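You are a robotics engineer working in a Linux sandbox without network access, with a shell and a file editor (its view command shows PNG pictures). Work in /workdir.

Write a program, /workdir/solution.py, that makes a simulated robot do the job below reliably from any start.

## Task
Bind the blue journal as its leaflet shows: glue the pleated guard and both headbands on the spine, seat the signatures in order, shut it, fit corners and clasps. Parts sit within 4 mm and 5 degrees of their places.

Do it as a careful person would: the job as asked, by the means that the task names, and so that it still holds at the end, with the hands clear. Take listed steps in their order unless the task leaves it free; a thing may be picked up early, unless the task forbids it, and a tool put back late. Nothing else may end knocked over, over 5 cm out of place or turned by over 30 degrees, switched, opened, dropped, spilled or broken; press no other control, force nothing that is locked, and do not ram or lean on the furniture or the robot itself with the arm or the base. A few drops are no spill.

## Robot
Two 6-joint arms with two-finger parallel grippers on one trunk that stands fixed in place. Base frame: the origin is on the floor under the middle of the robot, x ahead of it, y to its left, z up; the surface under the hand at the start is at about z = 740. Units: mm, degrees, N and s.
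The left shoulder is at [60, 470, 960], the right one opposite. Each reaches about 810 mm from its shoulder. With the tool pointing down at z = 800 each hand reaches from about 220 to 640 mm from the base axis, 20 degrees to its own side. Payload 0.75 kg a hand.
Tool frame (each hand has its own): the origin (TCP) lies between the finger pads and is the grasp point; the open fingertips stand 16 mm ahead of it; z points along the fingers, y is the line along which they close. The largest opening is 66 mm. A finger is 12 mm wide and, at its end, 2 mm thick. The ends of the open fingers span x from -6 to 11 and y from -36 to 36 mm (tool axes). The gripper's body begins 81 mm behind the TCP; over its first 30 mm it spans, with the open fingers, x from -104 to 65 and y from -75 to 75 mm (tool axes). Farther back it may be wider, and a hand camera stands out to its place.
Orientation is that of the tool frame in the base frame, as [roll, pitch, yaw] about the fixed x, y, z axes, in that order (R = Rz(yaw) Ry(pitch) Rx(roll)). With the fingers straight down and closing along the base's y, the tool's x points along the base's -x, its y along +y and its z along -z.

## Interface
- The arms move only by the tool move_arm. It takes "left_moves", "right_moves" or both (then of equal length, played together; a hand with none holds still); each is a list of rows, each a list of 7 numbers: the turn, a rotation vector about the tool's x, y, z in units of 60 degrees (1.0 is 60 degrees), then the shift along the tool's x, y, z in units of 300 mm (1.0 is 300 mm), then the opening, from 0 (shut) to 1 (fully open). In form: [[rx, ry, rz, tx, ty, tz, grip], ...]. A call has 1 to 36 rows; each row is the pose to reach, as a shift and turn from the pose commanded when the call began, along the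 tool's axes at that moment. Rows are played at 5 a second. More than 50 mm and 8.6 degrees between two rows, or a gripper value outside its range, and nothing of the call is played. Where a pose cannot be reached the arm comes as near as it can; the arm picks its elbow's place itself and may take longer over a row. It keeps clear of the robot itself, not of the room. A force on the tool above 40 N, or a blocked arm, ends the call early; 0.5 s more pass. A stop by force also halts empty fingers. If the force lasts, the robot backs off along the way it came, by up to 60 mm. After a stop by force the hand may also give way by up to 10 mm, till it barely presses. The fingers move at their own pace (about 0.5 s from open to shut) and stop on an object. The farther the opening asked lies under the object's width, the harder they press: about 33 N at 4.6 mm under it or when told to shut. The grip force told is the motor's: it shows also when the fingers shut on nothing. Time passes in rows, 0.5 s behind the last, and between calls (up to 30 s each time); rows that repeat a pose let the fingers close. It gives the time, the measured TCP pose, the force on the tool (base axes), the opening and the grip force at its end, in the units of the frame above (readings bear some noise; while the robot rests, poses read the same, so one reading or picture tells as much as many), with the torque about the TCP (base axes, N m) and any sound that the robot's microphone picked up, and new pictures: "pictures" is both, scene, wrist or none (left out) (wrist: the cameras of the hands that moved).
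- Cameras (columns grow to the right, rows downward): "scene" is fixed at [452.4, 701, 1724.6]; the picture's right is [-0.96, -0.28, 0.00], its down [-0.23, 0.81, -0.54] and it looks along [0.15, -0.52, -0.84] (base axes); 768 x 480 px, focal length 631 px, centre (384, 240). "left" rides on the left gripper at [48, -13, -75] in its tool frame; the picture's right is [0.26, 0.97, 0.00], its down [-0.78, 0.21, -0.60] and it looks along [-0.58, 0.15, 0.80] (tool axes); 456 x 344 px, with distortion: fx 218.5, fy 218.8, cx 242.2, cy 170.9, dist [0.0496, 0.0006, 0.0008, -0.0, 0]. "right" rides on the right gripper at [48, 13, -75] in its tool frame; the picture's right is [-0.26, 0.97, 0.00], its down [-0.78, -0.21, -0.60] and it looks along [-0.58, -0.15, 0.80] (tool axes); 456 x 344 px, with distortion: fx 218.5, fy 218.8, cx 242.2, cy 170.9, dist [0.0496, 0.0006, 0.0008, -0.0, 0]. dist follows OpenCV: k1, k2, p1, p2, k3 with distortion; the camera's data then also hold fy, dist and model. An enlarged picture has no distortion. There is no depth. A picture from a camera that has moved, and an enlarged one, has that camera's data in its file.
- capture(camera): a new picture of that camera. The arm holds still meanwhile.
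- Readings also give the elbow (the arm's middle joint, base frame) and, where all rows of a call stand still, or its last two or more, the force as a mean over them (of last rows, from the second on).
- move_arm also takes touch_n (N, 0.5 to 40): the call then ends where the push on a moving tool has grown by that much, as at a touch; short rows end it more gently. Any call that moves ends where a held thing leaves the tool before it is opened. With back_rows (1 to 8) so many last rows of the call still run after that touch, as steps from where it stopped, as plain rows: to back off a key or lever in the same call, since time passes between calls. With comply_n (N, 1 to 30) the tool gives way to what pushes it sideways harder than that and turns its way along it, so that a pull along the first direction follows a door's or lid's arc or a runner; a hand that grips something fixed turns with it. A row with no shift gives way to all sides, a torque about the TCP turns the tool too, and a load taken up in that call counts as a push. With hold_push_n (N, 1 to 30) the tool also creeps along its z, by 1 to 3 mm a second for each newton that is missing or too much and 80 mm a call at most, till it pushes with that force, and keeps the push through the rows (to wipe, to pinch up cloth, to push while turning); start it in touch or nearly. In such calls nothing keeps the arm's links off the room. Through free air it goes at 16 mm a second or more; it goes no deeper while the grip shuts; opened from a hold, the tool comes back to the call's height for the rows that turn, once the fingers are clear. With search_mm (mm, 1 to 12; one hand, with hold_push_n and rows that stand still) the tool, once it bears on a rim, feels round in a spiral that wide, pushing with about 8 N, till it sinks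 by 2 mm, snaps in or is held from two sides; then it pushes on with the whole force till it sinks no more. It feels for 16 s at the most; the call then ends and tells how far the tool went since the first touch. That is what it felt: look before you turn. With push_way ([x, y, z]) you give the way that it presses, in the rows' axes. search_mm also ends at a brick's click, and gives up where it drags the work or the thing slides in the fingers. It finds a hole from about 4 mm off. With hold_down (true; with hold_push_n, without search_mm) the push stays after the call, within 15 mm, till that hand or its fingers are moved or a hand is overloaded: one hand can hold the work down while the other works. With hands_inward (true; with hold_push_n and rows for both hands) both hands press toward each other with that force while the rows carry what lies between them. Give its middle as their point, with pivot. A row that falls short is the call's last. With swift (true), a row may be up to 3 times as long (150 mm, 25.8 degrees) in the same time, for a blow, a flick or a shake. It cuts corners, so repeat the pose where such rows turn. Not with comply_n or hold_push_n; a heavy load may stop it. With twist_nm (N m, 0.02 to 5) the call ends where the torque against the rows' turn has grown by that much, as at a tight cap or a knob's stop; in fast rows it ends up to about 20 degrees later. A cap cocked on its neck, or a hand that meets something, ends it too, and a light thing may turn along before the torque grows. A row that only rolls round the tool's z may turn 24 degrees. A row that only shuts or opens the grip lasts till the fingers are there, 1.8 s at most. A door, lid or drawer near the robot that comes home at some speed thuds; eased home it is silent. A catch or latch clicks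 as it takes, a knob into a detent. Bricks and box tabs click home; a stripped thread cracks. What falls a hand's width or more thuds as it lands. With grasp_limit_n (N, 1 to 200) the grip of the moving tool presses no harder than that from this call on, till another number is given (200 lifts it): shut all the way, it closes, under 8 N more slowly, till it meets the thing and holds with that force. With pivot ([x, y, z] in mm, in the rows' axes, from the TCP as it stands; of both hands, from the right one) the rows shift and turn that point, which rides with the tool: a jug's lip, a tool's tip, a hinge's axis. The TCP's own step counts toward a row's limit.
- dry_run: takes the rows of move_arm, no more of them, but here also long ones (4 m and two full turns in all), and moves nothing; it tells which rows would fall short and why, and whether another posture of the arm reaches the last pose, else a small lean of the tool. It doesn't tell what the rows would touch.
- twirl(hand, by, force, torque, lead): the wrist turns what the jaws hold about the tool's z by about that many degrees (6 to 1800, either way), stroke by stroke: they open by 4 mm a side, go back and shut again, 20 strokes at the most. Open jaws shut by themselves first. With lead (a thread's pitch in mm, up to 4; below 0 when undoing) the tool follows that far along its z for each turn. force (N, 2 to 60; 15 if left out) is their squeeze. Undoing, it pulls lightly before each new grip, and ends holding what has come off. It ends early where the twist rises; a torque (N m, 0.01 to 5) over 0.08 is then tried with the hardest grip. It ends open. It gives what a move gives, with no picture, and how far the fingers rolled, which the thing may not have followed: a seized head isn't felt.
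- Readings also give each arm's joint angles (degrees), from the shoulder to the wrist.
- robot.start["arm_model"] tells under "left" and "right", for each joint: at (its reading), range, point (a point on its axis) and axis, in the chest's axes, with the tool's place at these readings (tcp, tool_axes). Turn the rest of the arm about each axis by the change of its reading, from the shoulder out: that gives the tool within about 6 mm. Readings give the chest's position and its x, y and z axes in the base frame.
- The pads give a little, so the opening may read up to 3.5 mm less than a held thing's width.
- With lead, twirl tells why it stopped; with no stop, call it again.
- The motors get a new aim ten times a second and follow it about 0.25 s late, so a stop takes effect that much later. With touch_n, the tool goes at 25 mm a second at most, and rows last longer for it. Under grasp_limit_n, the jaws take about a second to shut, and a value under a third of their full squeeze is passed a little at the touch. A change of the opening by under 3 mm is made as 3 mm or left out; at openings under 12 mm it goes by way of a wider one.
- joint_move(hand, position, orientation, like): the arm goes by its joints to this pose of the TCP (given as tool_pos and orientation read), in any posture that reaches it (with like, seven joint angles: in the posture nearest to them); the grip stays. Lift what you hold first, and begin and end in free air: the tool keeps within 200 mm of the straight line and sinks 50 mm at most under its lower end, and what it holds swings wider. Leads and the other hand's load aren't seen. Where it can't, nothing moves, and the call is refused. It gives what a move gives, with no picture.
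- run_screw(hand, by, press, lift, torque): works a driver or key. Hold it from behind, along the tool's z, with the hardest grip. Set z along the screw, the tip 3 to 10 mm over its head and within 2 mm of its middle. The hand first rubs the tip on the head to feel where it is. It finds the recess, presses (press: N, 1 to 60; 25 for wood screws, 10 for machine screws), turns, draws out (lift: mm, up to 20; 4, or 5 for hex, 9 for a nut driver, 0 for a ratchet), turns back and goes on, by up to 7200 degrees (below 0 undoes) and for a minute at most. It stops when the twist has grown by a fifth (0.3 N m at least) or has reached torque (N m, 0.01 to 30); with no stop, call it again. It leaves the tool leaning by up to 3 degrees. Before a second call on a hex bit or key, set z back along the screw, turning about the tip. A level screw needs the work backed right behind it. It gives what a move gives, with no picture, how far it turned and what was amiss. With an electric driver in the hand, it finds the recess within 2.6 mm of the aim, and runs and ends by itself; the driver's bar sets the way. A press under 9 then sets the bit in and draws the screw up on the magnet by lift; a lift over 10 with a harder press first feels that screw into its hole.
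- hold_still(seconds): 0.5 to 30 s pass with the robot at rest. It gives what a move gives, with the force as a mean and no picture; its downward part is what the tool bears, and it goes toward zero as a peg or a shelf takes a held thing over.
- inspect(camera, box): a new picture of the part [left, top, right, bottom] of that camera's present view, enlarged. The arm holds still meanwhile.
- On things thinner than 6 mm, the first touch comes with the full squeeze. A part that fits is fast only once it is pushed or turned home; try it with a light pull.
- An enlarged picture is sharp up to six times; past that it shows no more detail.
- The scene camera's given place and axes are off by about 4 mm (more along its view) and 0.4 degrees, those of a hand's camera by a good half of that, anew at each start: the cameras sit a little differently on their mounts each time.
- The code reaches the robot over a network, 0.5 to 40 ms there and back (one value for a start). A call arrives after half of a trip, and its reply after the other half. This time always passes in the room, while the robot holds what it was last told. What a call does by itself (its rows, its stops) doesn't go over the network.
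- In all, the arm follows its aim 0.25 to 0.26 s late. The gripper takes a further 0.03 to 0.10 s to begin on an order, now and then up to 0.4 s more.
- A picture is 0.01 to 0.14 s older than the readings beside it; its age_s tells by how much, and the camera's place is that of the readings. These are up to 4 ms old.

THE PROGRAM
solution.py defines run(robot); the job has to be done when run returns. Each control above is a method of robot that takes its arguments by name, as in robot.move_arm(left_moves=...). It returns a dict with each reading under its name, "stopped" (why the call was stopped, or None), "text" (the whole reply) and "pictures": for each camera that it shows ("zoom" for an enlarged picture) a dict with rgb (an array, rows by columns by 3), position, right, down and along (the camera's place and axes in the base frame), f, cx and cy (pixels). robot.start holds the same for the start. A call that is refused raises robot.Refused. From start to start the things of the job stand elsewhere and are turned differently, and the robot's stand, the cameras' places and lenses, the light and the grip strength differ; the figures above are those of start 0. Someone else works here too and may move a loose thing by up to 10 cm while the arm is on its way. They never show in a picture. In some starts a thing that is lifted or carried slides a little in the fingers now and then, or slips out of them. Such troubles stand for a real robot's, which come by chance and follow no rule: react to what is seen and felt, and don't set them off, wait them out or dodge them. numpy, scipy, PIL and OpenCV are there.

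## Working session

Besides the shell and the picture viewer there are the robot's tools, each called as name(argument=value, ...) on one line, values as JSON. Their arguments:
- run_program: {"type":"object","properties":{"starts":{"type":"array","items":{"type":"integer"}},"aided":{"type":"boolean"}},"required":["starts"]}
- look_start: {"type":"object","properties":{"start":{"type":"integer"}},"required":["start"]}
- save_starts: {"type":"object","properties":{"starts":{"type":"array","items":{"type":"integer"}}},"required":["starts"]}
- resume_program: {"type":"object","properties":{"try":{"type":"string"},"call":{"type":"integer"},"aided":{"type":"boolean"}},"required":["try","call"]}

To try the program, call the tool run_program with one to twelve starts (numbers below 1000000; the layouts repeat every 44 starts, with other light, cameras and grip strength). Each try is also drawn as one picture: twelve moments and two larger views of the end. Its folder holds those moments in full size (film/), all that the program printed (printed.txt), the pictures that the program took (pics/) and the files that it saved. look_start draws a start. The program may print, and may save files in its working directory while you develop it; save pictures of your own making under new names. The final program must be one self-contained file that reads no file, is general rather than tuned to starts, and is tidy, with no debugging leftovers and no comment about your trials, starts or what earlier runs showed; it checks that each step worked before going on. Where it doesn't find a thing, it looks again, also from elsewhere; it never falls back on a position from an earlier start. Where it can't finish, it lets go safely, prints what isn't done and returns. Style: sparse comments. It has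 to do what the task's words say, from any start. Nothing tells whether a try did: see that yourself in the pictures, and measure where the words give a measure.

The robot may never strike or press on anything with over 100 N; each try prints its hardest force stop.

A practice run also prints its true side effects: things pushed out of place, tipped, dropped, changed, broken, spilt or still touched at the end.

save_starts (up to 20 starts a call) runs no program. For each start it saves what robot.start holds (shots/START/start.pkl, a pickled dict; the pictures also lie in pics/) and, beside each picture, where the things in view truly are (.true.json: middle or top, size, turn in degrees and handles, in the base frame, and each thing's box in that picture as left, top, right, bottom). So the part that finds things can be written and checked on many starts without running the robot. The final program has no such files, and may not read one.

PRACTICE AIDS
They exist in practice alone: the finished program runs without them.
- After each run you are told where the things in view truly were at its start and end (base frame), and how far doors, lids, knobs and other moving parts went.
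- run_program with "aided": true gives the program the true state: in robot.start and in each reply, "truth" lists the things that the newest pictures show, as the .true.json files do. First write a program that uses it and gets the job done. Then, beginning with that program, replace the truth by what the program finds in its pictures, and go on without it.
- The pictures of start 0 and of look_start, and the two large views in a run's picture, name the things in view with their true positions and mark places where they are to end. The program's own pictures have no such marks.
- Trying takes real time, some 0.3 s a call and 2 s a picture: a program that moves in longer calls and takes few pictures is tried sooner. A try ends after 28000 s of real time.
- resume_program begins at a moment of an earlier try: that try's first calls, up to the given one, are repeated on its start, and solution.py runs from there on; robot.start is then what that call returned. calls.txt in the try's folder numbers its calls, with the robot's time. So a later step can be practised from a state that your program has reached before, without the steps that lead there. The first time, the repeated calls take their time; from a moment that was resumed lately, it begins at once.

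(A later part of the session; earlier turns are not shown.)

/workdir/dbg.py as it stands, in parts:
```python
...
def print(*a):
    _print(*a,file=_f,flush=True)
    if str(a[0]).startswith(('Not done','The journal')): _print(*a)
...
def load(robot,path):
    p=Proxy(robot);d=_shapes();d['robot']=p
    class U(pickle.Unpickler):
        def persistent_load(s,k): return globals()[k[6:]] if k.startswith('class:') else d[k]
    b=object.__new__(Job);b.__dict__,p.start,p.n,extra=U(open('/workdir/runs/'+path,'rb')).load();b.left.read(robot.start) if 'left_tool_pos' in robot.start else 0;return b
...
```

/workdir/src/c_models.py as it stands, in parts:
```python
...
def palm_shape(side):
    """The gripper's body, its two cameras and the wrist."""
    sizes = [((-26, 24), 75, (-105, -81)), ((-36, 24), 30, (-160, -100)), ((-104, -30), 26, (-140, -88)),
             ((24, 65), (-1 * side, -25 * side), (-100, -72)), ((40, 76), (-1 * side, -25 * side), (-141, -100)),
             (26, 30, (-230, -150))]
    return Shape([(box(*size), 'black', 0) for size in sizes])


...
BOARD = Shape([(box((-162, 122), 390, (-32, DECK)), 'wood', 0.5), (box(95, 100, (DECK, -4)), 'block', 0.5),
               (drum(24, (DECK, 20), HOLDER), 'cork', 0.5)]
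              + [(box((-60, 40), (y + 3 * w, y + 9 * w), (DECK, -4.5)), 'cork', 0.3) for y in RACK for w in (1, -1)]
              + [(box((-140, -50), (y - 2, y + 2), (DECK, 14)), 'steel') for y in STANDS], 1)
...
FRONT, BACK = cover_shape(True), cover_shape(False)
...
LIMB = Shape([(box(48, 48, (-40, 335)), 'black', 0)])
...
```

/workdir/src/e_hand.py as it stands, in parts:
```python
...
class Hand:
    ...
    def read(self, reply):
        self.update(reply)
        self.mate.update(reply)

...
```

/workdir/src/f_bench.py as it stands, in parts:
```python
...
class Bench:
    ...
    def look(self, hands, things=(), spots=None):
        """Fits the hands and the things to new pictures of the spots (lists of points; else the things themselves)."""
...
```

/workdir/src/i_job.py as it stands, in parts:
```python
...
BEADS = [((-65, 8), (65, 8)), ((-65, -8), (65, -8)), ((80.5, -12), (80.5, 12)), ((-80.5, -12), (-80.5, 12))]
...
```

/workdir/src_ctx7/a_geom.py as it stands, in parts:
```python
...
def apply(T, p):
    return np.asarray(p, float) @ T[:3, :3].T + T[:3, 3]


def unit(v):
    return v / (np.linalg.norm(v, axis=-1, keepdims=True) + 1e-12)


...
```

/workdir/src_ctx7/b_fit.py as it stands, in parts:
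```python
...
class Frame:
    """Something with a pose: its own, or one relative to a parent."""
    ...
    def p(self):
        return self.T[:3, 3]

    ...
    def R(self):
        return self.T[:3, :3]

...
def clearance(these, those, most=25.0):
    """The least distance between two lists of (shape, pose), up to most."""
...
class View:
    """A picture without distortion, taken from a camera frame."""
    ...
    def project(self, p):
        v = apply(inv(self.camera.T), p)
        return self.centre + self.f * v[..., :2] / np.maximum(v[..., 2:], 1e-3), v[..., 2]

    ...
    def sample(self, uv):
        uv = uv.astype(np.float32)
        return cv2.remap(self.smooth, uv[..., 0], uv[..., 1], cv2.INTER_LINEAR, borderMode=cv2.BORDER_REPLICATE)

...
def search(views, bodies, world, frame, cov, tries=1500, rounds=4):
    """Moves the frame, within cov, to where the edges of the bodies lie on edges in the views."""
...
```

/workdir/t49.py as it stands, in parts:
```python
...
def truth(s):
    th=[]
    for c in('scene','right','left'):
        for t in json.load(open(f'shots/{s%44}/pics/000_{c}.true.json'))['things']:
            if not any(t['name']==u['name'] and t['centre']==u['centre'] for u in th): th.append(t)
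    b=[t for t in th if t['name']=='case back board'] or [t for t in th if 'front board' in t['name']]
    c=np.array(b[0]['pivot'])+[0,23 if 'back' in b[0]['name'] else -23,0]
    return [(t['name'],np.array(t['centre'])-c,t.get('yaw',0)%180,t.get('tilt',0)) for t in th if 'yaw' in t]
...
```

```bash
cd /workdir && cat > t70.py <<'E'
import pickle,glob,sys,numpy as np
for d in sorted(sum((glob.glob(f'runs/{a}_start*') for a in sys.argv[1:]),[])):
    try: T=pickle.load(open(d+'/truth.pkl','rb'))
    except Exception: continue
    c=[t for t in T if t['name']=='blue journal case'];g=[t for t in T if 'guard' in t['name']]
    piv=[t for t in T if t['name']=='case front board']
    o=np.array(c[0]['centre']) if c else np.array(piv[0]['pivot'])-[0,23,2] if piv else np.zeros(3)
    yaw=c[0]['yaw'] if c else -90
    a=np.radians(yaw+90);R=np.array([[np.cos(a),np.sin(a),0],[-np.sin(a),np.cos(a),0],[0,0,1]])
    rel=lambda t:R@(np.array(t['centre'])-o)
    f=lambda t:'(%.0f,%.0f,%.0f)T%s'%(*rel(t),t['tilt'])
    print(d[5:],'yaw',yaw,'G',*map(f,g),'B',*[f(t) for t in T if 'headband' in t['name']],'cov',*[t['now'] for t in T if 'now' in t])
    print('    S',*[f(t) for t in T if 'signature' in t['name']])
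    print('    C',*[f(t) for t in T if 'clasp' in t['name']],'K',*[f(t) for t in T if 'corner' in t['name']])
E
python3 t70.py 033 034 036 037 039; grep -h seated runs/037_start2/log.txt runs/039_start9/log.txt | cut -c1-200
```

```text
033_start13 yaw -89.0 G (1,-0,11)T0 B (-81,0,10)T3 (82,-0,10)T6 cov 89.7 91.0
    S (0,14,57)T0 (0,7,57)T0 (0,0,57)T0 (-0,-7,57)T0 (2,-14,57)T0
    C (32,2,107)T0 (-32,3,107)T0 K (-75,26,102)T0 (74,25,102)T0 (-75,-23,102)T1 (74,-23,102)T1
033_start3 yaw -90 G (2,0,11)T0 B (81,1,10)T0 (-80,-2,10)T0 cov 88.2
    S (1,14,57)T0 (1,7,57)T0 (1,0,57)T0 (1,-7,57)T0 (1,-14,57)T0
    C (-31,4,107)T0 (33,5,107)T0 K (-75,27,102)T2 (75,29,102)T2 (-74,-22,102)T2 (75,-20,102)T2
034_start1 yaw -90 G (0,-1,12)T0 B (82,4,10)T0 (-81,-5,10)T2 cov 90.5 89.6
    S (-1,13,58)T0 (-1,6,58)T0 (-1,0,58)T1 (-1,-6,58)T3 (0,-16,58)T0
    C (-30,-3,107)T0 (33,1,107)T0 K (-75,20,102)T1 (75,28,102)T1 (-72,-29,102)T0 (77,-22,102)T0
034_start14 yaw -90 G (3,0,12)T1 B (84,6,10)T6 (-105,-7,-20)T90 cov 0.0
    S (2,14,58)T1 (3,7,58)T1 (3,-1,58)T1 (3,-8,58)T1 (2,-15,64)T4
    C (-93,-207,-12)T0 (-143,-208,-12)T0 K (-58,-292,4)T0 (-127,-292,4)T0 (-58,-352,4)T0 (-127,-352,4)T0
034_start17 yaw -90 G (1,-1,12)T0 B (84,1,10)T8 (-79,-2,10)T0 cov 87.1
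    S (0,13,58)T0 (1,5,58)T0 (1,-2,58)T0 (1,-9,58)T0 (2,-16,58)T0
    C (10,-202,-12)T0 (-124,-241,-12)T0 K (-59,-286,4)T0 (-128,-286,4)T0 (-59,-346,4)T0 (-128,-346,4)T0
034_start2 yaw -90 G (-280,-244,242)T21 B (100,-230,-16)T0 (8,-249,-16)T0 cov -0.0
    S (-10,274,28)T0 (-10,198,28)T0 (-10,350,28)T0 (-10,236,28)T0 (-10,312,28)T0
    C (-95,-200,-12)T0 (-145,-200,-12)T0 K (-60,-285,4)T0 (-129,-285,4)T0 (-61,-345,4)T0 (-130,-346,4)T0
034_start4 yaw -90 G (504,118,784)T0 B (420,115,782)T4 (585,121,782)T6 cov
    S (504,135,830)T3 (504,128,830)T3 (503,120,830)T3 (504,111,830)T0 (503,102,830)T2
    C (535,120,879)T0 (471,118,879)T0 K (427,142,874)T1 (577,146,874)T1 (429,92,874)T0 (578,96,874)T0
034_start9 yaw -90 G (26,-185,-15)T0 B (141,-262,-28)T90 (10,-270,-16)T0 cov -0.0
    S (-10,272,28)T3 (-10,196,28)T3 (-8,347,28)T4 (-10,234,28)T3 (-10,309,28)T4
    C (-94,-200,-12)T0 (-130,-229,-12)T0 K (-60,-285,4)T0 (-129,-285,4)T0 (-60,-345,4)T0 (-129,-345,4)T0
036_start14 yaw -90 G (2,0,12)T1 B (-82,-1,10)T8 (83,-1,10)T7 cov -0.0
    S (-10,275,28)T0 (-10,199,28)T0 (-10,351,28)T0 (-10,237,28)T0 (-10,309,28)T4
    C (-95,-200,-12)T0 (-145,-200,-12)T0 K (-60,-285,4)T0 (-129,-285,4)T0 (-60,-345,4)T0 (-129,-345,4)T0
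036_start17 yaw -90 G (1,-1,13)T1 B (-52,-222,-6)T90 (10,-259,-16)T0 cov -0.0
    S (-10,274,28)T0 (-10,198,28)T0 (-8,352,29)T2 (-10,236,28)T0 (-10,310,28)T3
    C (28,-193,-12)T0 (-76,-207,-12)T0 K (-61,-285,4)T0 (-130,-285,4)T0 (-61,-345,4)T0 (-130,-345,4)T0
036_start2 yaw -90 G (0,-1,12)T0 B (-80,1,10)T2 (82,1,10)T2 cov -0.0
    S (-9,275,28)T0 (-9,199,28)T0 (-6,352,28)T2 (-9,237,28)T0 (-9,310,28)T4
    C (-95,-199,-12)T0 (-41,-200,-12)T0 K (-60,-284,4)T0 (-129,-284,4)T0 (-61,-344,4)T0 (-130,-344,4)T0
036_start9 yaw -90 G (1,0,12)T0 B (-113,0,-20)T90 (82,0,10)T2 cov -0.0
    S (-11,276,28)T0 (-11,200,28)T0 (-10,354,28)T3 (-11,238,28)T0 (-11,311,28)T3
    C (-96,-198,-12)T0 (-146,-198,-12)T0 K (-61,-283,4)T0 (-130,-283,4)T0 (-61,-343,4)T0 (-130,-343,4)T0
037_start14 yaw -90 G (0,0,12)T1 B (83,-2,10)T1 (-81,2,10)T0 cov 89.1 91.1
    S (-1,17,58)T3 (-1,7,58)T1 (-1,-1,58)T1 (-1,-8,58)T1 (-1,-15,58)T1
    C (-34,3,107)T0 (29,2,107)T0 K (-75,29,102)T1 (74,25,102)T1 (-76,-21,102)T1 (73,-24,102)T1
037_start17 yaw -90 G (1,-1,12)T0 B (-158,-316,-16)T0 (-70,-210,-16)T0 cov -0.0
    S (-11,274,28)T0 (-11,198,28)T0 (-9,347,28)T4 (-11,236,28)T0 (-11,310,28)T3
    C (28,-193,-12)T0 (-145,-200,-12)T0 K (-60,-285,4)T0 (-129,-285,4)T0 (-60,-345,4)T0 (-129,-345,4)T0
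037_start2 yaw -90 G (1,1,13)T1 B (84,-1,10)T1 (-81,-1,10)T0 cov 89.0 91.3
    S (0,14,59)T1 (0,7,59)T1 (0,0,59)T1 (0,-9,58)T4 (1,-16,58)T3
    C (32,2,107)T0 (-32,2,107)T0 K (-76,26,102)T1 (74,27,102)T1 (-75,-23,102)T1 (75,-23,102)T1
037_start25 yaw -90 G (0,-1,12)T0 B (82,0,10)T0 (-81,-2,10)T0 cov 89.3 91.2
    S (-1,16,58)T3 (0,6,58)T0 (0,-1,58)T0 (0,-8,58)T0 (1,-16,58)T0
    C (32,3,107)T0 (-33,2,107)T0 K (-75,25,102)T1 (74,28,102)T1 (-75,-24,102)T1 (75,-22,102)T1
037_start5 yaw -90 G (-158,62,-15)T0 B (-5,-340,-16)T0 (23,-229,-20)T90 cov -0.0
    S (-10,272,28)T3 (-10,196,28)T3 (-8,348,28)T3 (-10,234,28)T3 (-10,309,28)T4
    C (-94,-201,-12)T0 (-144,-201,-12)T0 K (-59,-285,4)T0 (-128,-286,4)T0 (-59,-345,4)T0 (-128,-346,4)T0
037_start9 yaw -90 G (1,1,12)T1 B (-81,-1,10)T0 (82,2,10)T1 cov 89.0 90.9
    S (1,15,58)T1 (1,7,58)T1 (1,0,58)T1 (1,-7,58)T1 (1,-14,58)T1
    C (31,2,107)T0 (-33,1,107)T0 K (-75,26,102)T1 (74,28,102)T1 (-74,-25,102)T1 (75,-22,102)T1
039_start16 yaw -89.0 G (0,0,12)T0 B (83,-0,10)T0 (-82,0,10)T1 cov 89.8 90.9
    S (-1,14,58)T0 (-1,7,58)T0 (-1,-1,58)T0 (-0,-8,58)T0 (-1,-15,58)T0
    C (32,1,107)T0 (-32,3,107)T0 K (-75,26,102)T0 (74,25,102)T0 (-75,-23,102)T1 (75,-24,102)T1
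039_start17 yaw -90 G (0,-1,11)T0 B (84,0,10)T1 (-110,-1,-20)T90 cov -0.0
    S (-13,271,28)T0 (-13,195,28)T0 (-11,345,28)T3 (-13,233,28)T0 (-14,307,28)T3
    C (26,-196,-12)T0 (-147,-203,-12)T0 K (-62,-288,4)T0 (-131,-288,4)T0 (-62,-348,4)T0 (-131,-348,4)T0
039_start20 yaw -88.0 G (-0,-1,12)T0 B (-81,-0,10)T0 (82,1,10)T0 cov 90.2 90.3
    S (-1,13,58)T0 (1,6,58)T0 (-0,-1,58)T0 (1,-8,58)T0 (0,-16,58)T0
    C (32,-0,107)T0 (-32,1,107)T0 K (-75,25,102)T0 (76,23,102)T0 (-75,-23,102)T0 (75,-26,102)T0
039_start28 yaw -90 G (1,0,12)T1 B (-80,0,10)T0 cov 84.1
    S (0,16,58)T2 (0,6,58)T1 (0,-1,58)T1 (1,-8,58)T1 (1,-15,58)T1
    C (-31,-206,-12)T0 (-146,-206,-12)T0 K (-62,-291,4)T0 (-131,-291,4)T0 (-62,-351,4)T0 (-131,-351,4)T0
039_start5 yaw -90.0 G (-1,-4,12)T1 B (82,-1,10)T0 (-81,-1,10)T0 cov 88.0
    S (-1,14,58)T4 (-1,6,58)T4 (0,-1,58)T4 (-2,-9,58)T3 (0,-16,59)T3
    C (-92,-207,-12)T0 (-142,-207,-12)T0 K (-57,-292,4)T0 (-126,-292,4)T0 (-57,-352,4)T0 (-126,-352,4)T0
039_start9 yaw -90 G (1,0,11)T0 B (83,1,10)T0 (-81,-2,10)T0 cov 89.4 91.4
    S (0,14,57)T0 (1,7,57)T0 (1,-1,57)T0 (1,-8,57)T0 (1,-15,57)T0
    C (-32,1,107)T0 (32,4,107)T0 K (-76,24,102)T1 (74,28,102)T1 (-74,-25,102)T1 (75,-21,102)T1
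  seated share=0.76 mm=2.42 degrees=3.75 d=[0.3 1.3 -1.2 3.7 -0.4 -0.6] what=signature est=[385.0 13.3 830.2][4.0 -1.1] true=[389.0 14.0 831.0]y-91T4
  seated share=0.78 mm=1.48 degrees=1.50 d=[-0.5 0.3 -0.8 1.4 -0.2 -0.4] what=signature est=[384.4 6.6 830.7][1.8 -0.9] true=[388.0 8.0 831.0]y-91T2
  seated share=0.72 mm=1.95 degrees=1.94 d=[-0.2 0.4 -1.3 1.9 0.0 -0.3] what=signature est=[384.9 -1.2 830.1][2.2 -0.7] true=[389.0 1.0 831.0]y-90T2
  seated share=0.80 mm=2.86 degrees=3.78 d=[0.8 1.0 -1.1 3.8 -0.0 -0.0] what=signature est=[385.2 -9.7 830.2][4.1 -0.7] true=[389.0 -8.0 831.0]y-90T4
  seated share=0.77 mm=1.93 degrees=3.22 d=[0.4 1.6 -1.4 3.1 -0.2 -0.9] what=signature est=[384.8 -15.6 829.9][3.4 -0.9] true=[389.0 -15.0 830.0]y-90T4
  seated share=0.80 mm=2.26 degrees=2.43 d=[-0.1 -0.1 -0.9 -2.3 -0.4 -0.7] what=signature est=[365.2 18.5 829.6][-2.4 -0.4] true=[363.0 12.0 829.0]y-89T3
  seated share=0.70 mm=6.02 degrees=4.40 d=[4.9 -3.8 4.5 0.3 -4.4 0.4] what=signature est=[366.7 6.1 834.9][0.2 -4.5] true=[365.0 3.0 835.0]y-89T6
  seated share=0.73 mm=1.73 degrees=0.45 d=[0.3 -0.0 -1.6 0.4 0.1 -0.2] what=signature est=[366.5 11.0 828.9][0.2 -0.0] true=[364.0 13.0 829.0]y-89T0
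  seated share=0.71 mm=2.20 degrees=2.55 d=[-1.0 3.0 -1.5 1.7 0.5 -1.9] what=signature est=[365.3 7.1 829.1][1.5 0.3] true=[364.0 7.0 829.0]y-89T0
  seated share=0.81 mm=3.18 degrees=3.34 d=[-0.9 0.1 -1.2 3.3 0.5 -0.2] what=signature est=[365.8 -4.2 829.4][3.2 0.3] true=[364.0 -10.0 829.0]y-89T3
  seated share=0.79 mm=2.53 degrees=2.08 d=[-0.1 0.0 -1.7 -2.0 -0.0 -0.6] what=signature est=[365.5 -6.2 828.9][-2.1 -0.1] true=[363.0 -6.0 829.0]y-89T0
```

```bash
cd /workdir && grep -h 'glue pieces' runs/039_start20/log.txt; for d in runs/037_* runs/039_*; do echo $d $(grep -c 'glue pieces' $d/log.txt) $(grep 'glue pieces' $d/log.txt | sed -n '3,4p' | tr -d 'a-z=' | tr '\n' ' '); done; grep -n 'look' runs/039_start20/log.txt | sed -n '1,60p' | grep -i bottle | cut -c1-150
```

```text
  glue pieces=[16.6 12.4 15.6 14.0 6.4] bare=1.54
  glue pieces=[14.2 12.9 16.7 14.9 9.9] bare=1.54
  glue pieces=[3.4] bare=1.54
  glue pieces=[7.2] bare=1.54
  glue pieces=[18.5 13.6 17.2 16.4 8.5] bare=1.64
  glue pieces=[16.6 13.0 17.5 14.5 11.1] bare=1.64
  glue pieces=[3.0] bare=1.64
  glue pieces=[7.4] bare=1.64
runs/037_start14 4 [19.4] 3.63 [13.9] 3.63
runs/037_start17 4 [19.3] 1.58 [24.9] 1.58
runs/037_start2 4 [15.8] 1.72 [23.4] 1.72
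runs/037_start25 4 [23.7] 2.51 [27.5] 2.51
runs/037_start5 0
runs/037_start9 4 [19.2] 2.61 [15.0] 2.61
runs/039_start16 4 [25.5] 3.98 [18.6] 3.98
runs/039_start17 4 [18.8] 1.50 [24.9] 1.50
runs/039_start20 8 [3.4] 1.54 [7.2] 1.54
runs/039_start28 4 [25.1] 3.08 [17.7] 3.08
runs/039_start5 8 [5.4] 3.71 [31.6] 3.71
runs/039_start9 4 [30.2] 2.27 [21.8] 2.27
71:  look45 0.73 | tool [-0.4 0.3 -0.1 -0.1 -0.1 -0.0] | glue bottle 0.75 [-0.1 -0.1 -0.3 0.2 0.5 -0.0]
72:  look47 0.75 | tool [0.1 0.0 -0.3 0.1 -0.1 0.0] | glue bottle 0.72 [-0.2 -0.0 -0.1 0.0 -0.0 -0.0]
74:  look51 0.8 | tool [1.0 1.0 0.8 -0.1 0.2 0.1] | tool [-1.4 1.1 0.5 -0.3 0.3 -0.4] | glue bottle 0.68 [0.2 0.1 0.1 -0.2 0.7 0.1] | case 0.88 [0.3 0
75:  look55 0.8 | tool [0.4 0.3 -0.5 -0.2 0.0 0.0] | tool [0.3 0.6 0.3 0.0 0.1 -0.0] | glue bottle 0.67 [0.1 0.1 -0.0 -0.1 0.0 -0.2] | case 0.86 [0.1 
77:  look61 0.81 | tool [0.4 -0.4 -0.2 -0.1 -0.1 -0.1] | tool [0.7 0.4 1.0 -0.1 0.2 -0.2] | glue bottle 0.65 [-0.1 -0.1 0.1 0.0 -0.1 -0.1] | case 0.88
82:  look67 0.81 | tool [0.2 -0.1 -0.1 -0.0 -0.0 -0.0] | tool [0.7 0.1 0.9 -0.1 0.1 -0.2] | glue bottle 0.65 [-0.0 -0.0 0.1 0.0 -0.1 -0.1] | case 0.88
87:  look69 0.73 | tool [0.3 0.1 -0.3 0.1 -0.1 -0.0] | glue bottle 0.68 [-0.0 0.0 -0.1 0.0 -0.1 -0.1]
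90:  look71 0.7 | tool [-0.1 0.0 0.5 -0.1 -0.0 -0.0] | glue bottle 0.78 [0.3 -0.4 -0.0 -0.0 0.0 -0.9]
```

```bash
cd /workdir && cat show.py; python3 - <<'E'
import pickle,cv2,numpy as np
L=pickle.load(open('/workdir/runs/039_start20/log.pkl','rb'))
ims=[]
for k in (57,60,63,66):
    e=L[k];im=cv2.imdecode(e['pic']['jpg'],1)[...,::-1];ims.append(cv2.resize(im,None,fx=1.6,fy=1.6,interpolation=cv2.INTER_CUBIC));print(e['name'],im.shape)
cv2.imwrite('/workdir/v/m.png',np.vstack([np.hstack(ims[:2]),np.hstack(ims[2:])]))
E
```

```text
import sys,pickle,glob,re
exec(open('/workdir/dev.py').read())
d=sys.argv[1] if '/' in sys.argv[1] else sorted(glob.glob(f'/workdir/runs/*_start{sys.argv[1]}'))[-1]
raw=sys.argv[2].startswith('!')
L=[l for l in pickle.load(open(d+'/log.pkl','rb')) if re.search(sys.argv[2].lstrip('!'),l['name'])]
a=sys.argv[4].split(':') if len(sys.argv)>4 else ['','']
L=L[slice(*[int(x) if x else None for x in a])];cols=int(sys.argv[3]) if len(sys.argv)>3 else 3
ims=[];w=min(1300//cols,650)
for l in L:
    im=cv2.imdecode(l['pic']['jpg'] if raw or l.get('shown') is None else l['shown'],1);im=cv2.resize(im,(w,int(w*im.shape[0]/im.shape[1])),interpolation=cv2.INTER_AREA);cv2.putText(im,l['name'],(3,14),0,.5,(0,0,0),3);cv2.putText(im,l['name'],(3,14),0,.5,(255,255,0),1);ims.append(im)
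sheet(ims,cols);print(d,len(ims))
57:3:look (347, 456, 3)
60:3:look (347, 456, 3)
63:3:look (347, 456, 3)
66:3:look (347, 456, 3)
```

View /workdir/v/m.png

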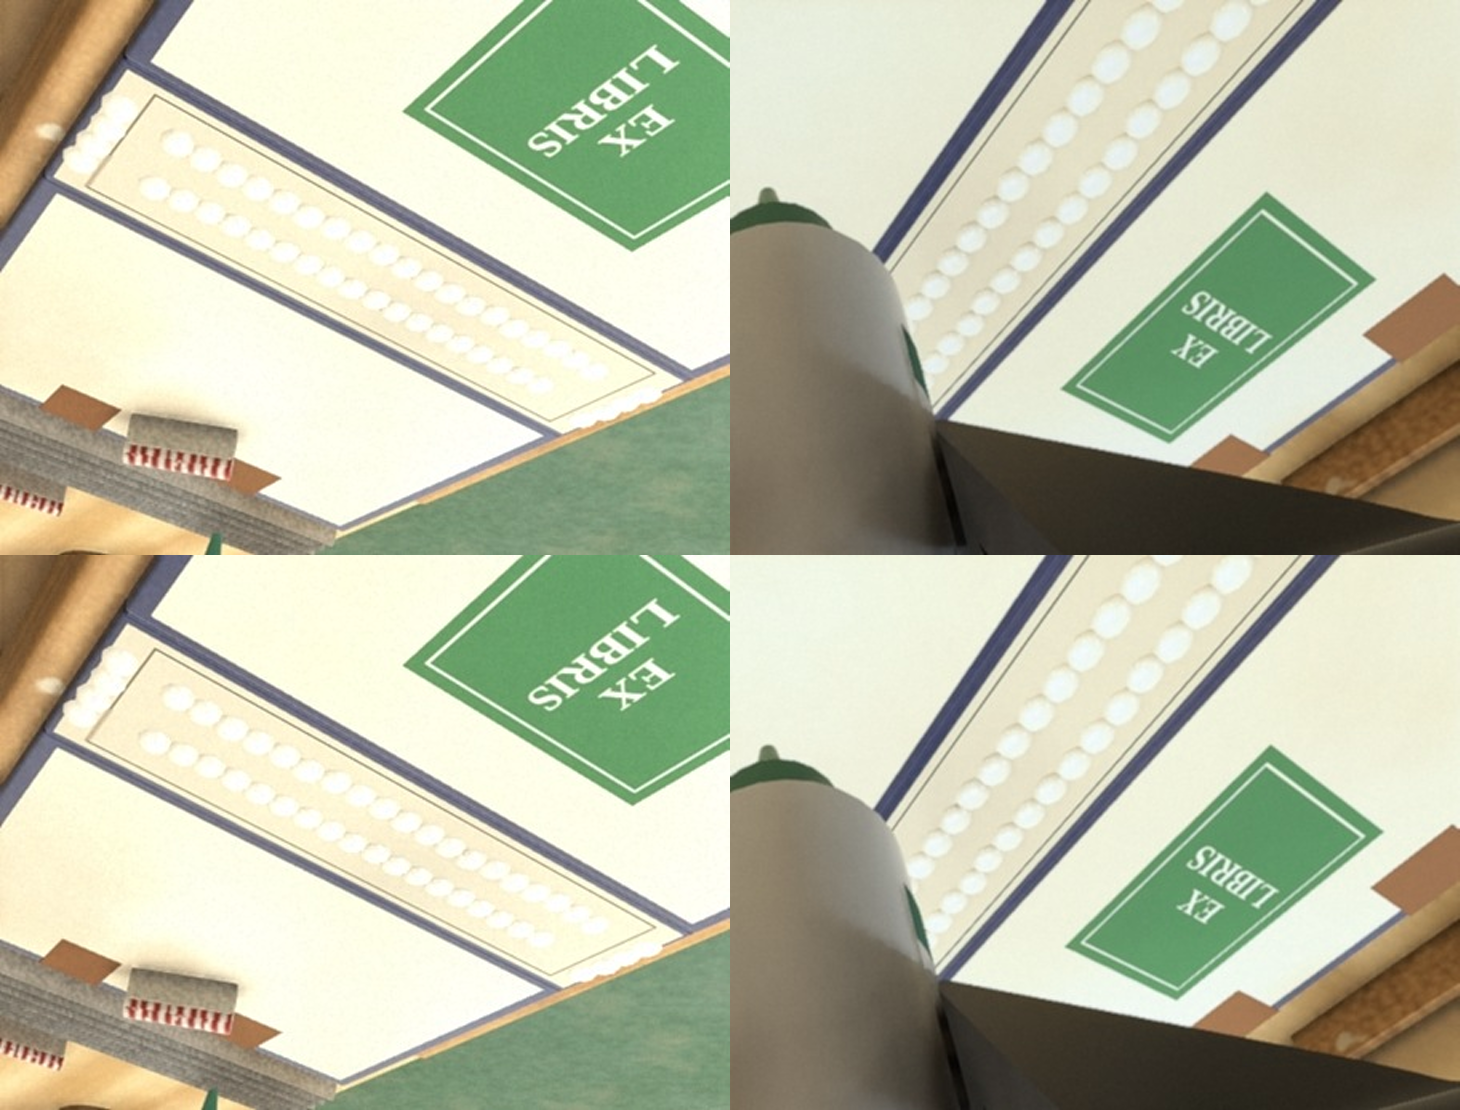

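```bash
cd /workdir && cat dev.py | head -20; sed -n '/^class View/,/^def /p' src/b_fit.py; cat > t71.py <<'E'
exec(open('/workdir/dev.py').read())
import glob,re,pickle
np.set_printoptions(precision=0,suppress=True,linewidth=200)
def ripple(view,S,ends,ch,offs):
    A,B=(np.r_[e,1] for e in ends)
    lines=np.linspace(A,B,int(2*np.linalg.norm(B-A)))+np.outer(offs,np.cross(Z,unit(B-A)))[:,None]
    light=np.log(view.sample(view.project(apply(S,lines))[0])[...,ch].sum(-1)+14)
    r=np.abs(light-cv2.blur(light,(15,1)))
    return np.median([p.mean(1).max() for p in np.array_split(r,max(r.shape[1]//48,1),1)])
for d in sorted(glob.glob('runs/03[79]_*')):
    t=open(d+'/log.txt').read()
    m=re.search(r'look(\d+)[^\n]*\n  glue pieces',t)
    if not m: continue
    L=pickle.load(open(d+'/log.pkl','rb'));k=int(m.group(1))
    # after: 2nd of six views; before: the left hand's whole view of the bring look
    for tag,e in (('after',L[k-4]),('before',L[k-6])):
        v=View(dict(e['pic'],rgb=cv2.imdecode(e['pic']['jpg'],1)),Frame(e['cam']));S=dict(e['world'])['case']
        out=[]
        for ch,offs in(([0,1,2],[-2,0,2]),([2],[-2,0,2])):
            bare=ripple(v,S,((-65,-45),(65,-45)),ch,offs);out.append(1000*np.array([ripple(v,S,b,ch,offs) for b in BEADS]+[bare]))
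        if tag=='after': print(d[5:],tag,*out,1000*np.array([ripple(v,S,b,[2],[0]) for b in (((-65,0),(65,0)),((73,-12),(73,12)),((-73,-12),(-73,12)))]))
E
OMP_NUM_THREADS=1 python3 t71.py
```

```text
import glob,pickle,time,json,sys
for f in sorted(glob.glob('/workdir/src/[a-y]_*.py')): exec(compile(open(f).read(),f,'exec'))
from PIL import Image
np.set_printoptions(precision=2,suppress=True,linewidth=170)
def campose(p): return pose(p['position'],Rotation.from_matrix(np.array([p['right'],p['down'],p['along']]).T).as_matrix())
def draw(view,bodies,world=None,S=2,fit=None):
    im=cv2.resize(view.rgb,None,fx=S,fy=S,interpolation=cv2.INTER_CUBIC)
    for e in outline([view],bodies,world or bodies,most=600):
        e.measure(4);t=e.match(1.0)[1]
        for (u,v),w in zip(e.uv,t): cv2.circle(im,(int(((u+.5)*S-.5)*16),int(((v+.5)*S-.5)*16)),14,(0,255,0) if w>.5 else (255,0,255),-1,cv2.LINE_AA,4)
    return im
def sheet(ims,cols=2,out='/workdir/v/m.png',scale=1):
    if scale!=1: ims=[cv2.resize(i,None,fx=scale,fy=scale,interpolation=cv2.INTER_AREA) for i in ims]
    w=max(i.shape[1] for i in ims);h=max(i.shape[0] for i in ims)
    M=np.zeros((h*((len(ims)+cols-1)//cols),w*min(cols,len(ims)),3),np.uint8)
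    for k,i in enumerate(ims): M[k//cols*h:k//cols*h+i.shape[0],k%cols*w:k%cols*w+i.shape[1]]=i
    Image.fromarray(M).save(out)
def toolpose(r,h): return pose(r[h+'_tool_pos'],Rotation.from_euler('xyz',r[h+'_orientation'],degrees=True).as_matrix())
def plot(rows,out='/workdir/v/m.png',W=1400,H=170):
    M=np.full((H*len(rows),W,3),255,np.uint8)
class View:
    """A picture without distortion, taken from a camera frame."""

    def __init__(self, picture, camera):
        self.camera, self.f = camera, picture['f']
        self.centre = np.array([picture['cx'], picture['cy']]) - 0.5
        self.rgb = np.ascontiguousarray(picture['rgb'])
        self.size = np.array(self.rgb.shape[1::-1])
        self.smooth = cv2.GaussianBlur(self.rgb.astype(np.float32), (0, 0), 0.8)
        self.maps, self.blinds = {}, []

    def project(self, p):
        v = apply(inv(self.camera.T), p)
        return self.centre + self.f * v[..., :2] / np.maximum(v[..., 2:], 1e-3), v[..., 2]

    def rays(self, uv):
        xy = (np.asarray(uv, float) - self.centre) / self.f
        return unit(np.concatenate([xy, np.ones_like(xy[..., :1])], -1)) @ self.camera.R.T

    def on_plane(self, uv, z):
        d = self.rays(uv)
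        return self.camera.p + d * (z - self.camera.p[2]) / d[..., 2:]

    def inside(self, uv, margin=0):
        return ((uv >= margin) & (uv <= self.size - 1 - margin)).all(-1)

    def sample(self, uv):
        uv = uv.astype(np.float32)
        return cv2.remap(self.smooth, uv[..., 0], uv[..., 1], cv2.INTER_LINEAR, borderMode=cv2.BORDER_REPLICATE)

    def cast(self, bodies, uv):
        rays, n = self.rays(uv), len(uv)
        depth, normal, stuff, owner = np.full(n, np.inf), np.zeros((n, 3)), np.full(n, -1), np.full(n, -1)
        for i, body in enumerate(bodies):
            T = body.T
            d, m, s = body.shape.cast(apply(inv(T), self.camera.p), rays @ T[:3, :3])
            hit = d < depth
            depth[hit], normal[hit], stuff[hit], owner[hit] = d[hit], m[hit] @ T[:3, :3].T, s[hit], i
        return depth, normal, stuff, owner

    def motion(self, p, body, frame):
        """How the picture of a body's points moves with a nudge of the frame."""
        sign = float(body.rides(frame)) - float(self.camera.rides(frame))
        if not sign:
            return np.zeros((len(p), 2, 6))
        R = self.camera.R
        v = (p - self.camera.p) @ R
        flow = (R.T[:2] - v[:, :2, None] / v[:, 2:, None] * R[:, 2]) * (self.f / v[:, 2, None, None])
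        return sign * flow @ lever(p - frame.p)

    def response(self, direction, change, blur):
        """A half-size map of how near each pixel is to an edge of that direction and change of tone."""
        if 'slope' not in self.maps:
            small = tone(cv2.resize(self.smooth, tuple(self.size // 2), interpolation=cv2.INTER_AREA))
            self.maps['slope'] = [cv2.Scharr(small, -1, a, 1 - a, scale=1 / 16) for a in (1, 0)]
        key = (direction, change)
        if key not in self.maps:
            gx, gy = self.maps['slope']
            c, s = np.float32(np.cos(direction * np.pi / 8)), np.float32(np.sin(direction * np.pi / 8))
            self.maps[key] = edge_score(c * gx + s * gy, c * gy - s * gx, unit(np.float32(change)) * 0.9)
        if key + (blur,) not in self.maps:
            wide = cv2.dilate(self.maps[key], np.ones((2 * (blur // 2) + 1,) * 2, np.uint8))
            self.maps[key + (blur,)] = cv2.GaussianBlur(wide, (0, 0), 0.4 + blur / 2)
        return self.maps[key + (blur,)]


def edge_score(across, along, change):
037_start14 after [44. 50. 59. 32.  4.] [52. 57. 66. 38.  5.] [5. 8. 4.]
037_start17 after [67. 61. 26. 38.  2.] [68. 66. 26. 35.  3.] [3. 3. 3.]
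037_start2 after [47. 44. 25. 42.  2.] [61. 56. 29. 50.  3.] [4. 5. 3.]
037_start25 after [49. 46. 55. 28.  3.] [54. 51. 63. 31.  4.] [4. 5. 4.]
037_start9 after [50. 43. 20. 20.  3.] [63. 54. 21. 19.  4.] [3. 8. 4.]
039_start16 after [65. 61. 91. 30.  5.] [73. 66. 97. 28.  6.] [7. 5. 7.]
039_start17 after [66. 57. 26. 36.  2.] [68. 58. 26. 38.  3.] [3. 3. 2.]
039_start20 after [14. 17. 11. 17.  2.] [33. 35. 21. 25.  2.] [6. 3. 4.]
039_start28 after [56. 48. 64. 29.  4.] [62. 52. 65. 32.  4.] [4. 4. 4.]
039_start5 after [41. 33. 12. 34.  5.] [48. 36. 12. 43.  5.] [26.  5.  5.]
039_start9 after [29. 25. 87. 24.  3.] [42. 36. 96. 35.  3.] [5. 3. 3.]
```

```bash
cd /workdir && for d in runs/037_start14 runs/037_start2 runs/037_start25 runs/037_start9 runs/039_start16 runs/039_start20 runs/039_start9; do echo $d; sed -n '/== 12/,$p' $d/log.txt | grep -E '^==|square|Trouble|what=(front|back)|fitted' | sed -E 's/ call.*//; s/  fitted.*mm=([0-9.]+).*true \[/\1 [/; s/  plan what=(\w+).*cost=([0-9.a-z]+).*/plan \1 \2/; s/  square angles=/SQ/; s/^== ([0-9]+).*/|\1/' | tr '\n' ' '; echo; done
```

```text
runs/037_start14
|12 |13 |14 SQ[90.6 89.8] true [90.3, 90.0] |15 1.80 [90.1, 90.4] |16 0.96 [89.9, 90.6] |17 Trouble: the corner did not go on |17 2.26 [90.0, 90.2] |18 0.65 [90.0, 90.2] |19 0.73 [89.8, 90.5] |20 1.34 [89.4, 90.9] |21   at travel:1097 < square:2024 Trouble: the right arm has no free way |21 SQ[89.9 90.6] true [89.4, 90.9] == end clock 1318 cpu 148 
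runs/037_start2
|12 |13 |14 SQ[90.5 90.1] true [90.5, 90.4] |15 0.91 [90.4, 90.4] |16 0.44 [89.9, 90.7] |17 1.05 [90.1, 90.4] |18 2.80 [89.9, 90.4] |19 1.59 [89.5, 90.9] |20 2.02 [89.3, 91.1] |21 SQ[89.5 90.6] true [89.3, 91.1] == end clock 1299 cpu 140 
runs/037_start25
|12 |13 |14 SQ[90.1 90.5] true [90.2, 90.7] |15 1.09 [89.5, 91.2] |16 1.07 [89.4, 91.2] |17 Trouble: the corner did not go on |17 1.12 [89.7, 90.9] |18 0.72 [89.7, 90.9] |19 0.88 [90.1, 90.5] |20 2.02 [89.5, 91.1] |21 SQ[88.9 91.3] true [89.5, 91.1] plan front 5.18   at travel:1097 < travel:1094 < set_upright:2043 < square:2033 Trouble: the left arm has no free way |21 SQ[88.9 91.2] true [89.5, 91.1] plan front 5.12   at travel:1097 < set_upright:2043 < square:2033 Trouble: the right arm has no free way |21 SQ[88.9 91.2] true [89.5, 91.1] plan front 5.11   at travel:1097 < set_upright:2043 < square:2033 Trouble: the right arm has no free way |21 SQ[88.9 91.2] true [89.5, 91.1] plan front 5.09   at travel:1097 < set_upright:2043 < square:2033 Trouble: the right arm has no free way |21 SQ[89.0 91.1] true [89.5, 91.1] plan front 5.05   at travel:1097 < set_upright:2043 < square:2033 Trouble: the right arm has no free way == end clock 1399 cpu 159 
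runs/037_start9
|12 |13 |14 SQ[90.1 89.8] true [90.1, 90.2] |15 1.55 [90.4, 90.4] |16 0.92 [90.1, 90.2] |17 0.61 [90.0, 90.3] |18 0.92 [89.6, 90.5] |19 1.71 [89.4, 90.7] |20 1.92 [89.2, 90.7] |21 SQ[89.4 90.2] true [89.2, 90.7] == end clock 1448 cpu 172 
runs/039_start16
|12 |13 |14 SQ[89.7 90.1] true [89.8, 90.3] |15 0.70 [89.8, 90.3] |16 0.40 [89.3, 90.7] |17 1.31 [89.4, 90.8] |18 0.68 [89.1, 91.0] |19 0.86 [89.0, 91.1] |20 2.09 [88.8, 91.3] |21 SQ[89.1 90.7] true [88.8, 91.3] plan front 3.60 SQ[89.7 90.5] true [89.9, 90.9] == end clock 1486 cpu 146 
runs/039_start20
|12 |13 |14 SQ[89.7 90.3] true [89.8, 90.4] |15 0.51 [90.0, 90.3] |16 0.62 [90.0, 90.3] |17 3.10 [90.3, 90.4] |18 1.02 [90.2, 90.4] |19 0.63 [90.1, 90.6] |20 1.33 [90.2, 90.3] |21 SQ[90.0 90.1] true [90.2, 90.3] == end clock 1345 cpu 147 
runs/039_start9
|12 |13 |14 SQ[90.2 90.5] true [90.2, 90.7] |15 1.20 [90.2, 90.7] |16 Trouble: the clasp did not go on |16 0.53 [89.9, 91.0] |17 1.23 [90.0, 91.0] |18 0.97 [89.9, 91.0] |19 1.12 [89.7, 91.2] |20 0.58 [89.6, 91.2] |21 SQ[89.5 90.9] true [89.6, 91.2] == end clock 1451 cpu 164 
```

```bash
cd /workdir && sed -n '/== 1 /,/== 3 /p' runs/039_start28/log.txt | cut -c1-200 | head -70; sed -n '132,146p' runs/039_start28/calls.txt | tr '\n' ';'
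```

```text
== 1 tidying the parts call 19 clock 14 cpu 3
  look2 0.82 | tool [1.8 0.8 -1.6 -1.7 1.5 1.2]
  lead 3 0.00 [131.6 -189.6] pleated guard [134.7 -201.8 -17.2] y112 T5
  lead 4 0.38 [122.1 -169.2] headband [128.1 -169.9 -24.9] y83 T122
  lead 5 0.79 [145.1 -295.4] headband [146.0 -296.5 -26.1] y89 T0
  lead 6 0.84 [-81.0 -208.7] clasp [-87.6 -203.5 -14.2] y104 T0
  look7 0.73 | tool [1.7 -0.2 0.4 0.1 0.3 0.1]
  lead 8 0.73 [133.3 -153.8] pleated guard [124.1 -165.7 -18.2] y174 T14
  lead 9 0.72 [-120.9 -382.6] headband [-119.4 -380.0 -18.1] y38 T0
  lead 10 0.34 [175.3 -285.9] clasp [177.5 -294.2 -22.2] y139 T0
  lead 11 0.00 [-145.2 -216.8] clasp [-143.0 -229.5 -18.1] y99 T90
  lead 12 0.72 [-140.9 -180.1] clasp [-144.5 -199.7 -14.2] y85 T0
  look13 0.8 | tool [2.5 -0.1 2.9 -0.0 0.4 -0.3]
  second 14 0.76 [124.1 -165.7] pleated guard [123.9 -166.3 -16.2] y174 T13
  look15 0.73 | tool [-1.4 -0.1 -0.8 -0.4 -0.5 0.2]
  second 16 0.69 [-119.4 -380.0] headband [-119.3 -379.9 -18.1] y38 T0
  plan what=headband n=287.00
  plan what=headband n=0.00
  plan what=pleated guard n=0.00
  plan what=pleated guard n=0.00
  plan what=headband n=690.00 cost=2.83 awk=2.46 slants=[15.0 15.0] at=[0.0 0.0 10.0] open=48.00
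  plan what=clasp n=47.00 cost=2.02 awk=1.86 slants=[10.0 10.0] at=[0.0 0.0 -6.0] open=66.00
  parts clasp [-87.6 -203.5 -14.2] y104 T0; headband [146.0 -296.5 -26.1] y89 T0; pleated guard [123.9 -166.3 -16.2] y174 T13; headband [-119.3 -379.9 -18.1] y38 T0; clasp [-144.5 -199.7 -14.2] y85 T0
== 2 laying out guard and headbands call 39 clock 40 cpu 25
  look17 0.66 | tool [-0.5 0.4 -0.4 -0.3 -0.2 0.2]
  look19 0.71 | tool [0.4 -0.1 0.0 -0.0 -0.0 -0.1]
  look20 0.75 | tool [-0.7 0.2 0.6 -0.0 0.1 -0.0]
  look22 0.7 | tool [-1.0 0.2 0.1 0.0 0.0 0.1]
  drag miss=[-0.5 0.7 0.0 0.0 0.0 -0.1] p=[437.9 -56.4 774.0]
  look23 0.82 | tool [-0.7 -1.4 0.5 0.1 -0.1 -0.1]
  lead 24 0.00 [44.4 -392.5] pleated guard [60.6 -378.0 -16.4] y144 T0
  look25 0.73 | tool [0.3 0.0 -0.2 -0.0 -0.1 -0.2]
  look26 0.85 | tool [-0.4 0.3 -0.0 0.0 -0.0 -0.0]
  look27 0.71 | tool [0.7 0.1 0.6 -0.1 0.0 0.0]
  lead 28 0.75 [235.1 -98.6] pleated guard [239.9 -90.7 -24.4] y175 T0
  lead 29 0.77 [260.6 -222.5] headband [262.7 -222.0 -26.1] y88 T0
  plan what=pleated guard n=0.00
  plan what=pleated guard n=0.00
  plan what=pleated guard n=0.00
  plan what=pleated guard n=0.00 twist=28.00
  plan what=pleated guard n=0.00 twist=28.00
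  plan what=pleated guard n=737.00 twist=-28.00 cost=14.00 awk=7.37 slants=[35.0 35.0] at=[-55.0 0.0 13.0] open=66.00
  look31 0.72 | tool [0.5 0.0 2.9 -0.6 -0.5 0.2] | pleated guard 0.71 [0.8 -0.3 -0.0 0.0 -0.0 -0.2]
  look33 0.72 | tool [0.8 -0.0 4.3 0.0 -0.7 -0.0] | pleated guard 0.73 [1.0 0.0 -0.1 0.0 0.0 0.1]
  take end=[-1.7 -0.7 -0.9 -0.3 0.3 0.1] gap=36.70 what=guard
  look35 0.58 | tool [-1.9 0.1 -0.7 -0.3 -0.4 -0.2] | pleated guard 0.52 [1.0 -1.9 -2.5 1.0 -1.1 -1.1]
  lower miss=[0.7 0.3 -0.8 -0.0 -0.1 -0.1] what=guard est=[448.3 -286.2 756.9][-0.0 -0.1] true=[452.0 -298.0 759.0]y30T1
  loc 36 right 0.44 1353 [-2.2 -2.7 -2.9 -0.1 -1.0 -0.8]
  at locate:1005 < look:1013 < look:1346 < see:1506 < check_on:1513 < set_down:1626
Trouble: the binding board is not where it was
  >> CASE MOVED 141 move_arm [436.0, -36.0, 774.0] [438.0, -31.0, 774.0]
  find what=binding board share=0.77 p=[437.9 -55.0 774.0] yaw=0.11
  find what=case share=0.80 p=[440.5 -52.4 774.0] yaw=1.96
== 2 laying out guard and headbands call 146 clock 195 cpu 38
  look38 0.72 | tool [2.5 2.9 -3.3 -0.6 -0.0 -0.1]
  lead 39 0.72 [18.9 -241.3] pleated guard [13.8 -242.4 -16.4] y30 T0
  plan what=pleated guard n=324.00 cost=2.14 awk=1.71 slants=[5.0 5.0] at=[0.0 0.0 9.0] open=57.40
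  plan what=headband n=636.00 cost=8.76 awk=2.98 slants=[20.0 20.0] at=[4.0 0.0 13.0] open=44.00
  plan what=headband n=192.00 cost=13.44 awk=6.32 slants=[30.0 30.0] at=[4.0 0.0 15.0] open=56.00
  plan what=headband n=1200.00 cost=3.91 awk=2.31 slants=[15.0 15.0] at=[-2.0 0.0 10.0] open=56.00
  plan what=headband n=333.00 cost=8.58 awk=5.62 slants=[30.0 30.0] at=[-2.0 0.0 10.0] open=56.00
== 3 gluing call 150 clock 200 cpu 42
132 179.2 s inspect;133 179.7 s inspect;134 180.4 s joint_move;135 182.3 s move_arm;136 183.2 s move_arm;137 184.0 s joint_move;138 185.9 s move_arm;139 187.2 s move_arm;140 190.2 s move_arm;141 194.9 s move_arm;142 195.0 s inspect;143 195.7 s inspect;144 195.7 s inspect;145 196.0 s inspect;146 196.5 s inspect;
```

```bash
cd /workdir && cat > t72.py <<'E'
exec(open('/workdir/dev.py').read())
L=pickle.load(open('runs/039_start28/log.pkl','rb'))
for k in (29,31,33,35):
    W=L[k]['world'];D={}
    for n,T in W: D.setdefault(n,[]).append(T)
    palm=D['palm'][1];s=palm_shape(-1)
    print(k,'tcp',palm[:3,3],'room palm-cover',[round(clearance([(s,palm)],[(sh,D[n][0])],60),1) for sh,n in((BACK,'back board'),(FRONT,'front board'),(BOARD,'binding board'))],'z axis',palm[:3,2],'x',palm[:3,0])
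    print('   limbs',[round(clearance([(LIMB,T)],[(BACK,D['back board'][0])],200),1) for T in D['arm'][2:]])
E
python3 t72.py; python3 show.py runs/039_start28 '^(30|32|34|36):' 2
```

```text
29 tcp [ 528.75 -391.83  939.69] room palm-cover [60, 60, 60] z axis [ 0.16  0.21 -0.97] x [-0.59 -0.77 -0.26]
   limbs [200, 200]
31 tcp [ 667.66 -210.72  808.25] room palm-cover [60, 60, 60] z axis [ 0.32  0.47 -0.82] x [0.44 0.7  0.57]
   limbs [200, np.float64(170.2)]
33 tcp [ 669.24 -210.48  773.07] room palm-cover [60, 60, np.float64(38.5)] z axis [ 0.33  0.48 -0.82] x [0.45 0.68 0.58]
   limbs [200, np.float64(138.9)]
35 tcp [ 412.6  -229.86  801.45] room palm-cover [np.float64(39.0), 60, np.float64(43.1)] z axis [ 0.28 -0.5  -0.82] x [ 0.39 -0.71  0.58]
   limbs [200, np.float64(132.1)]
runs/039_start28 4
```

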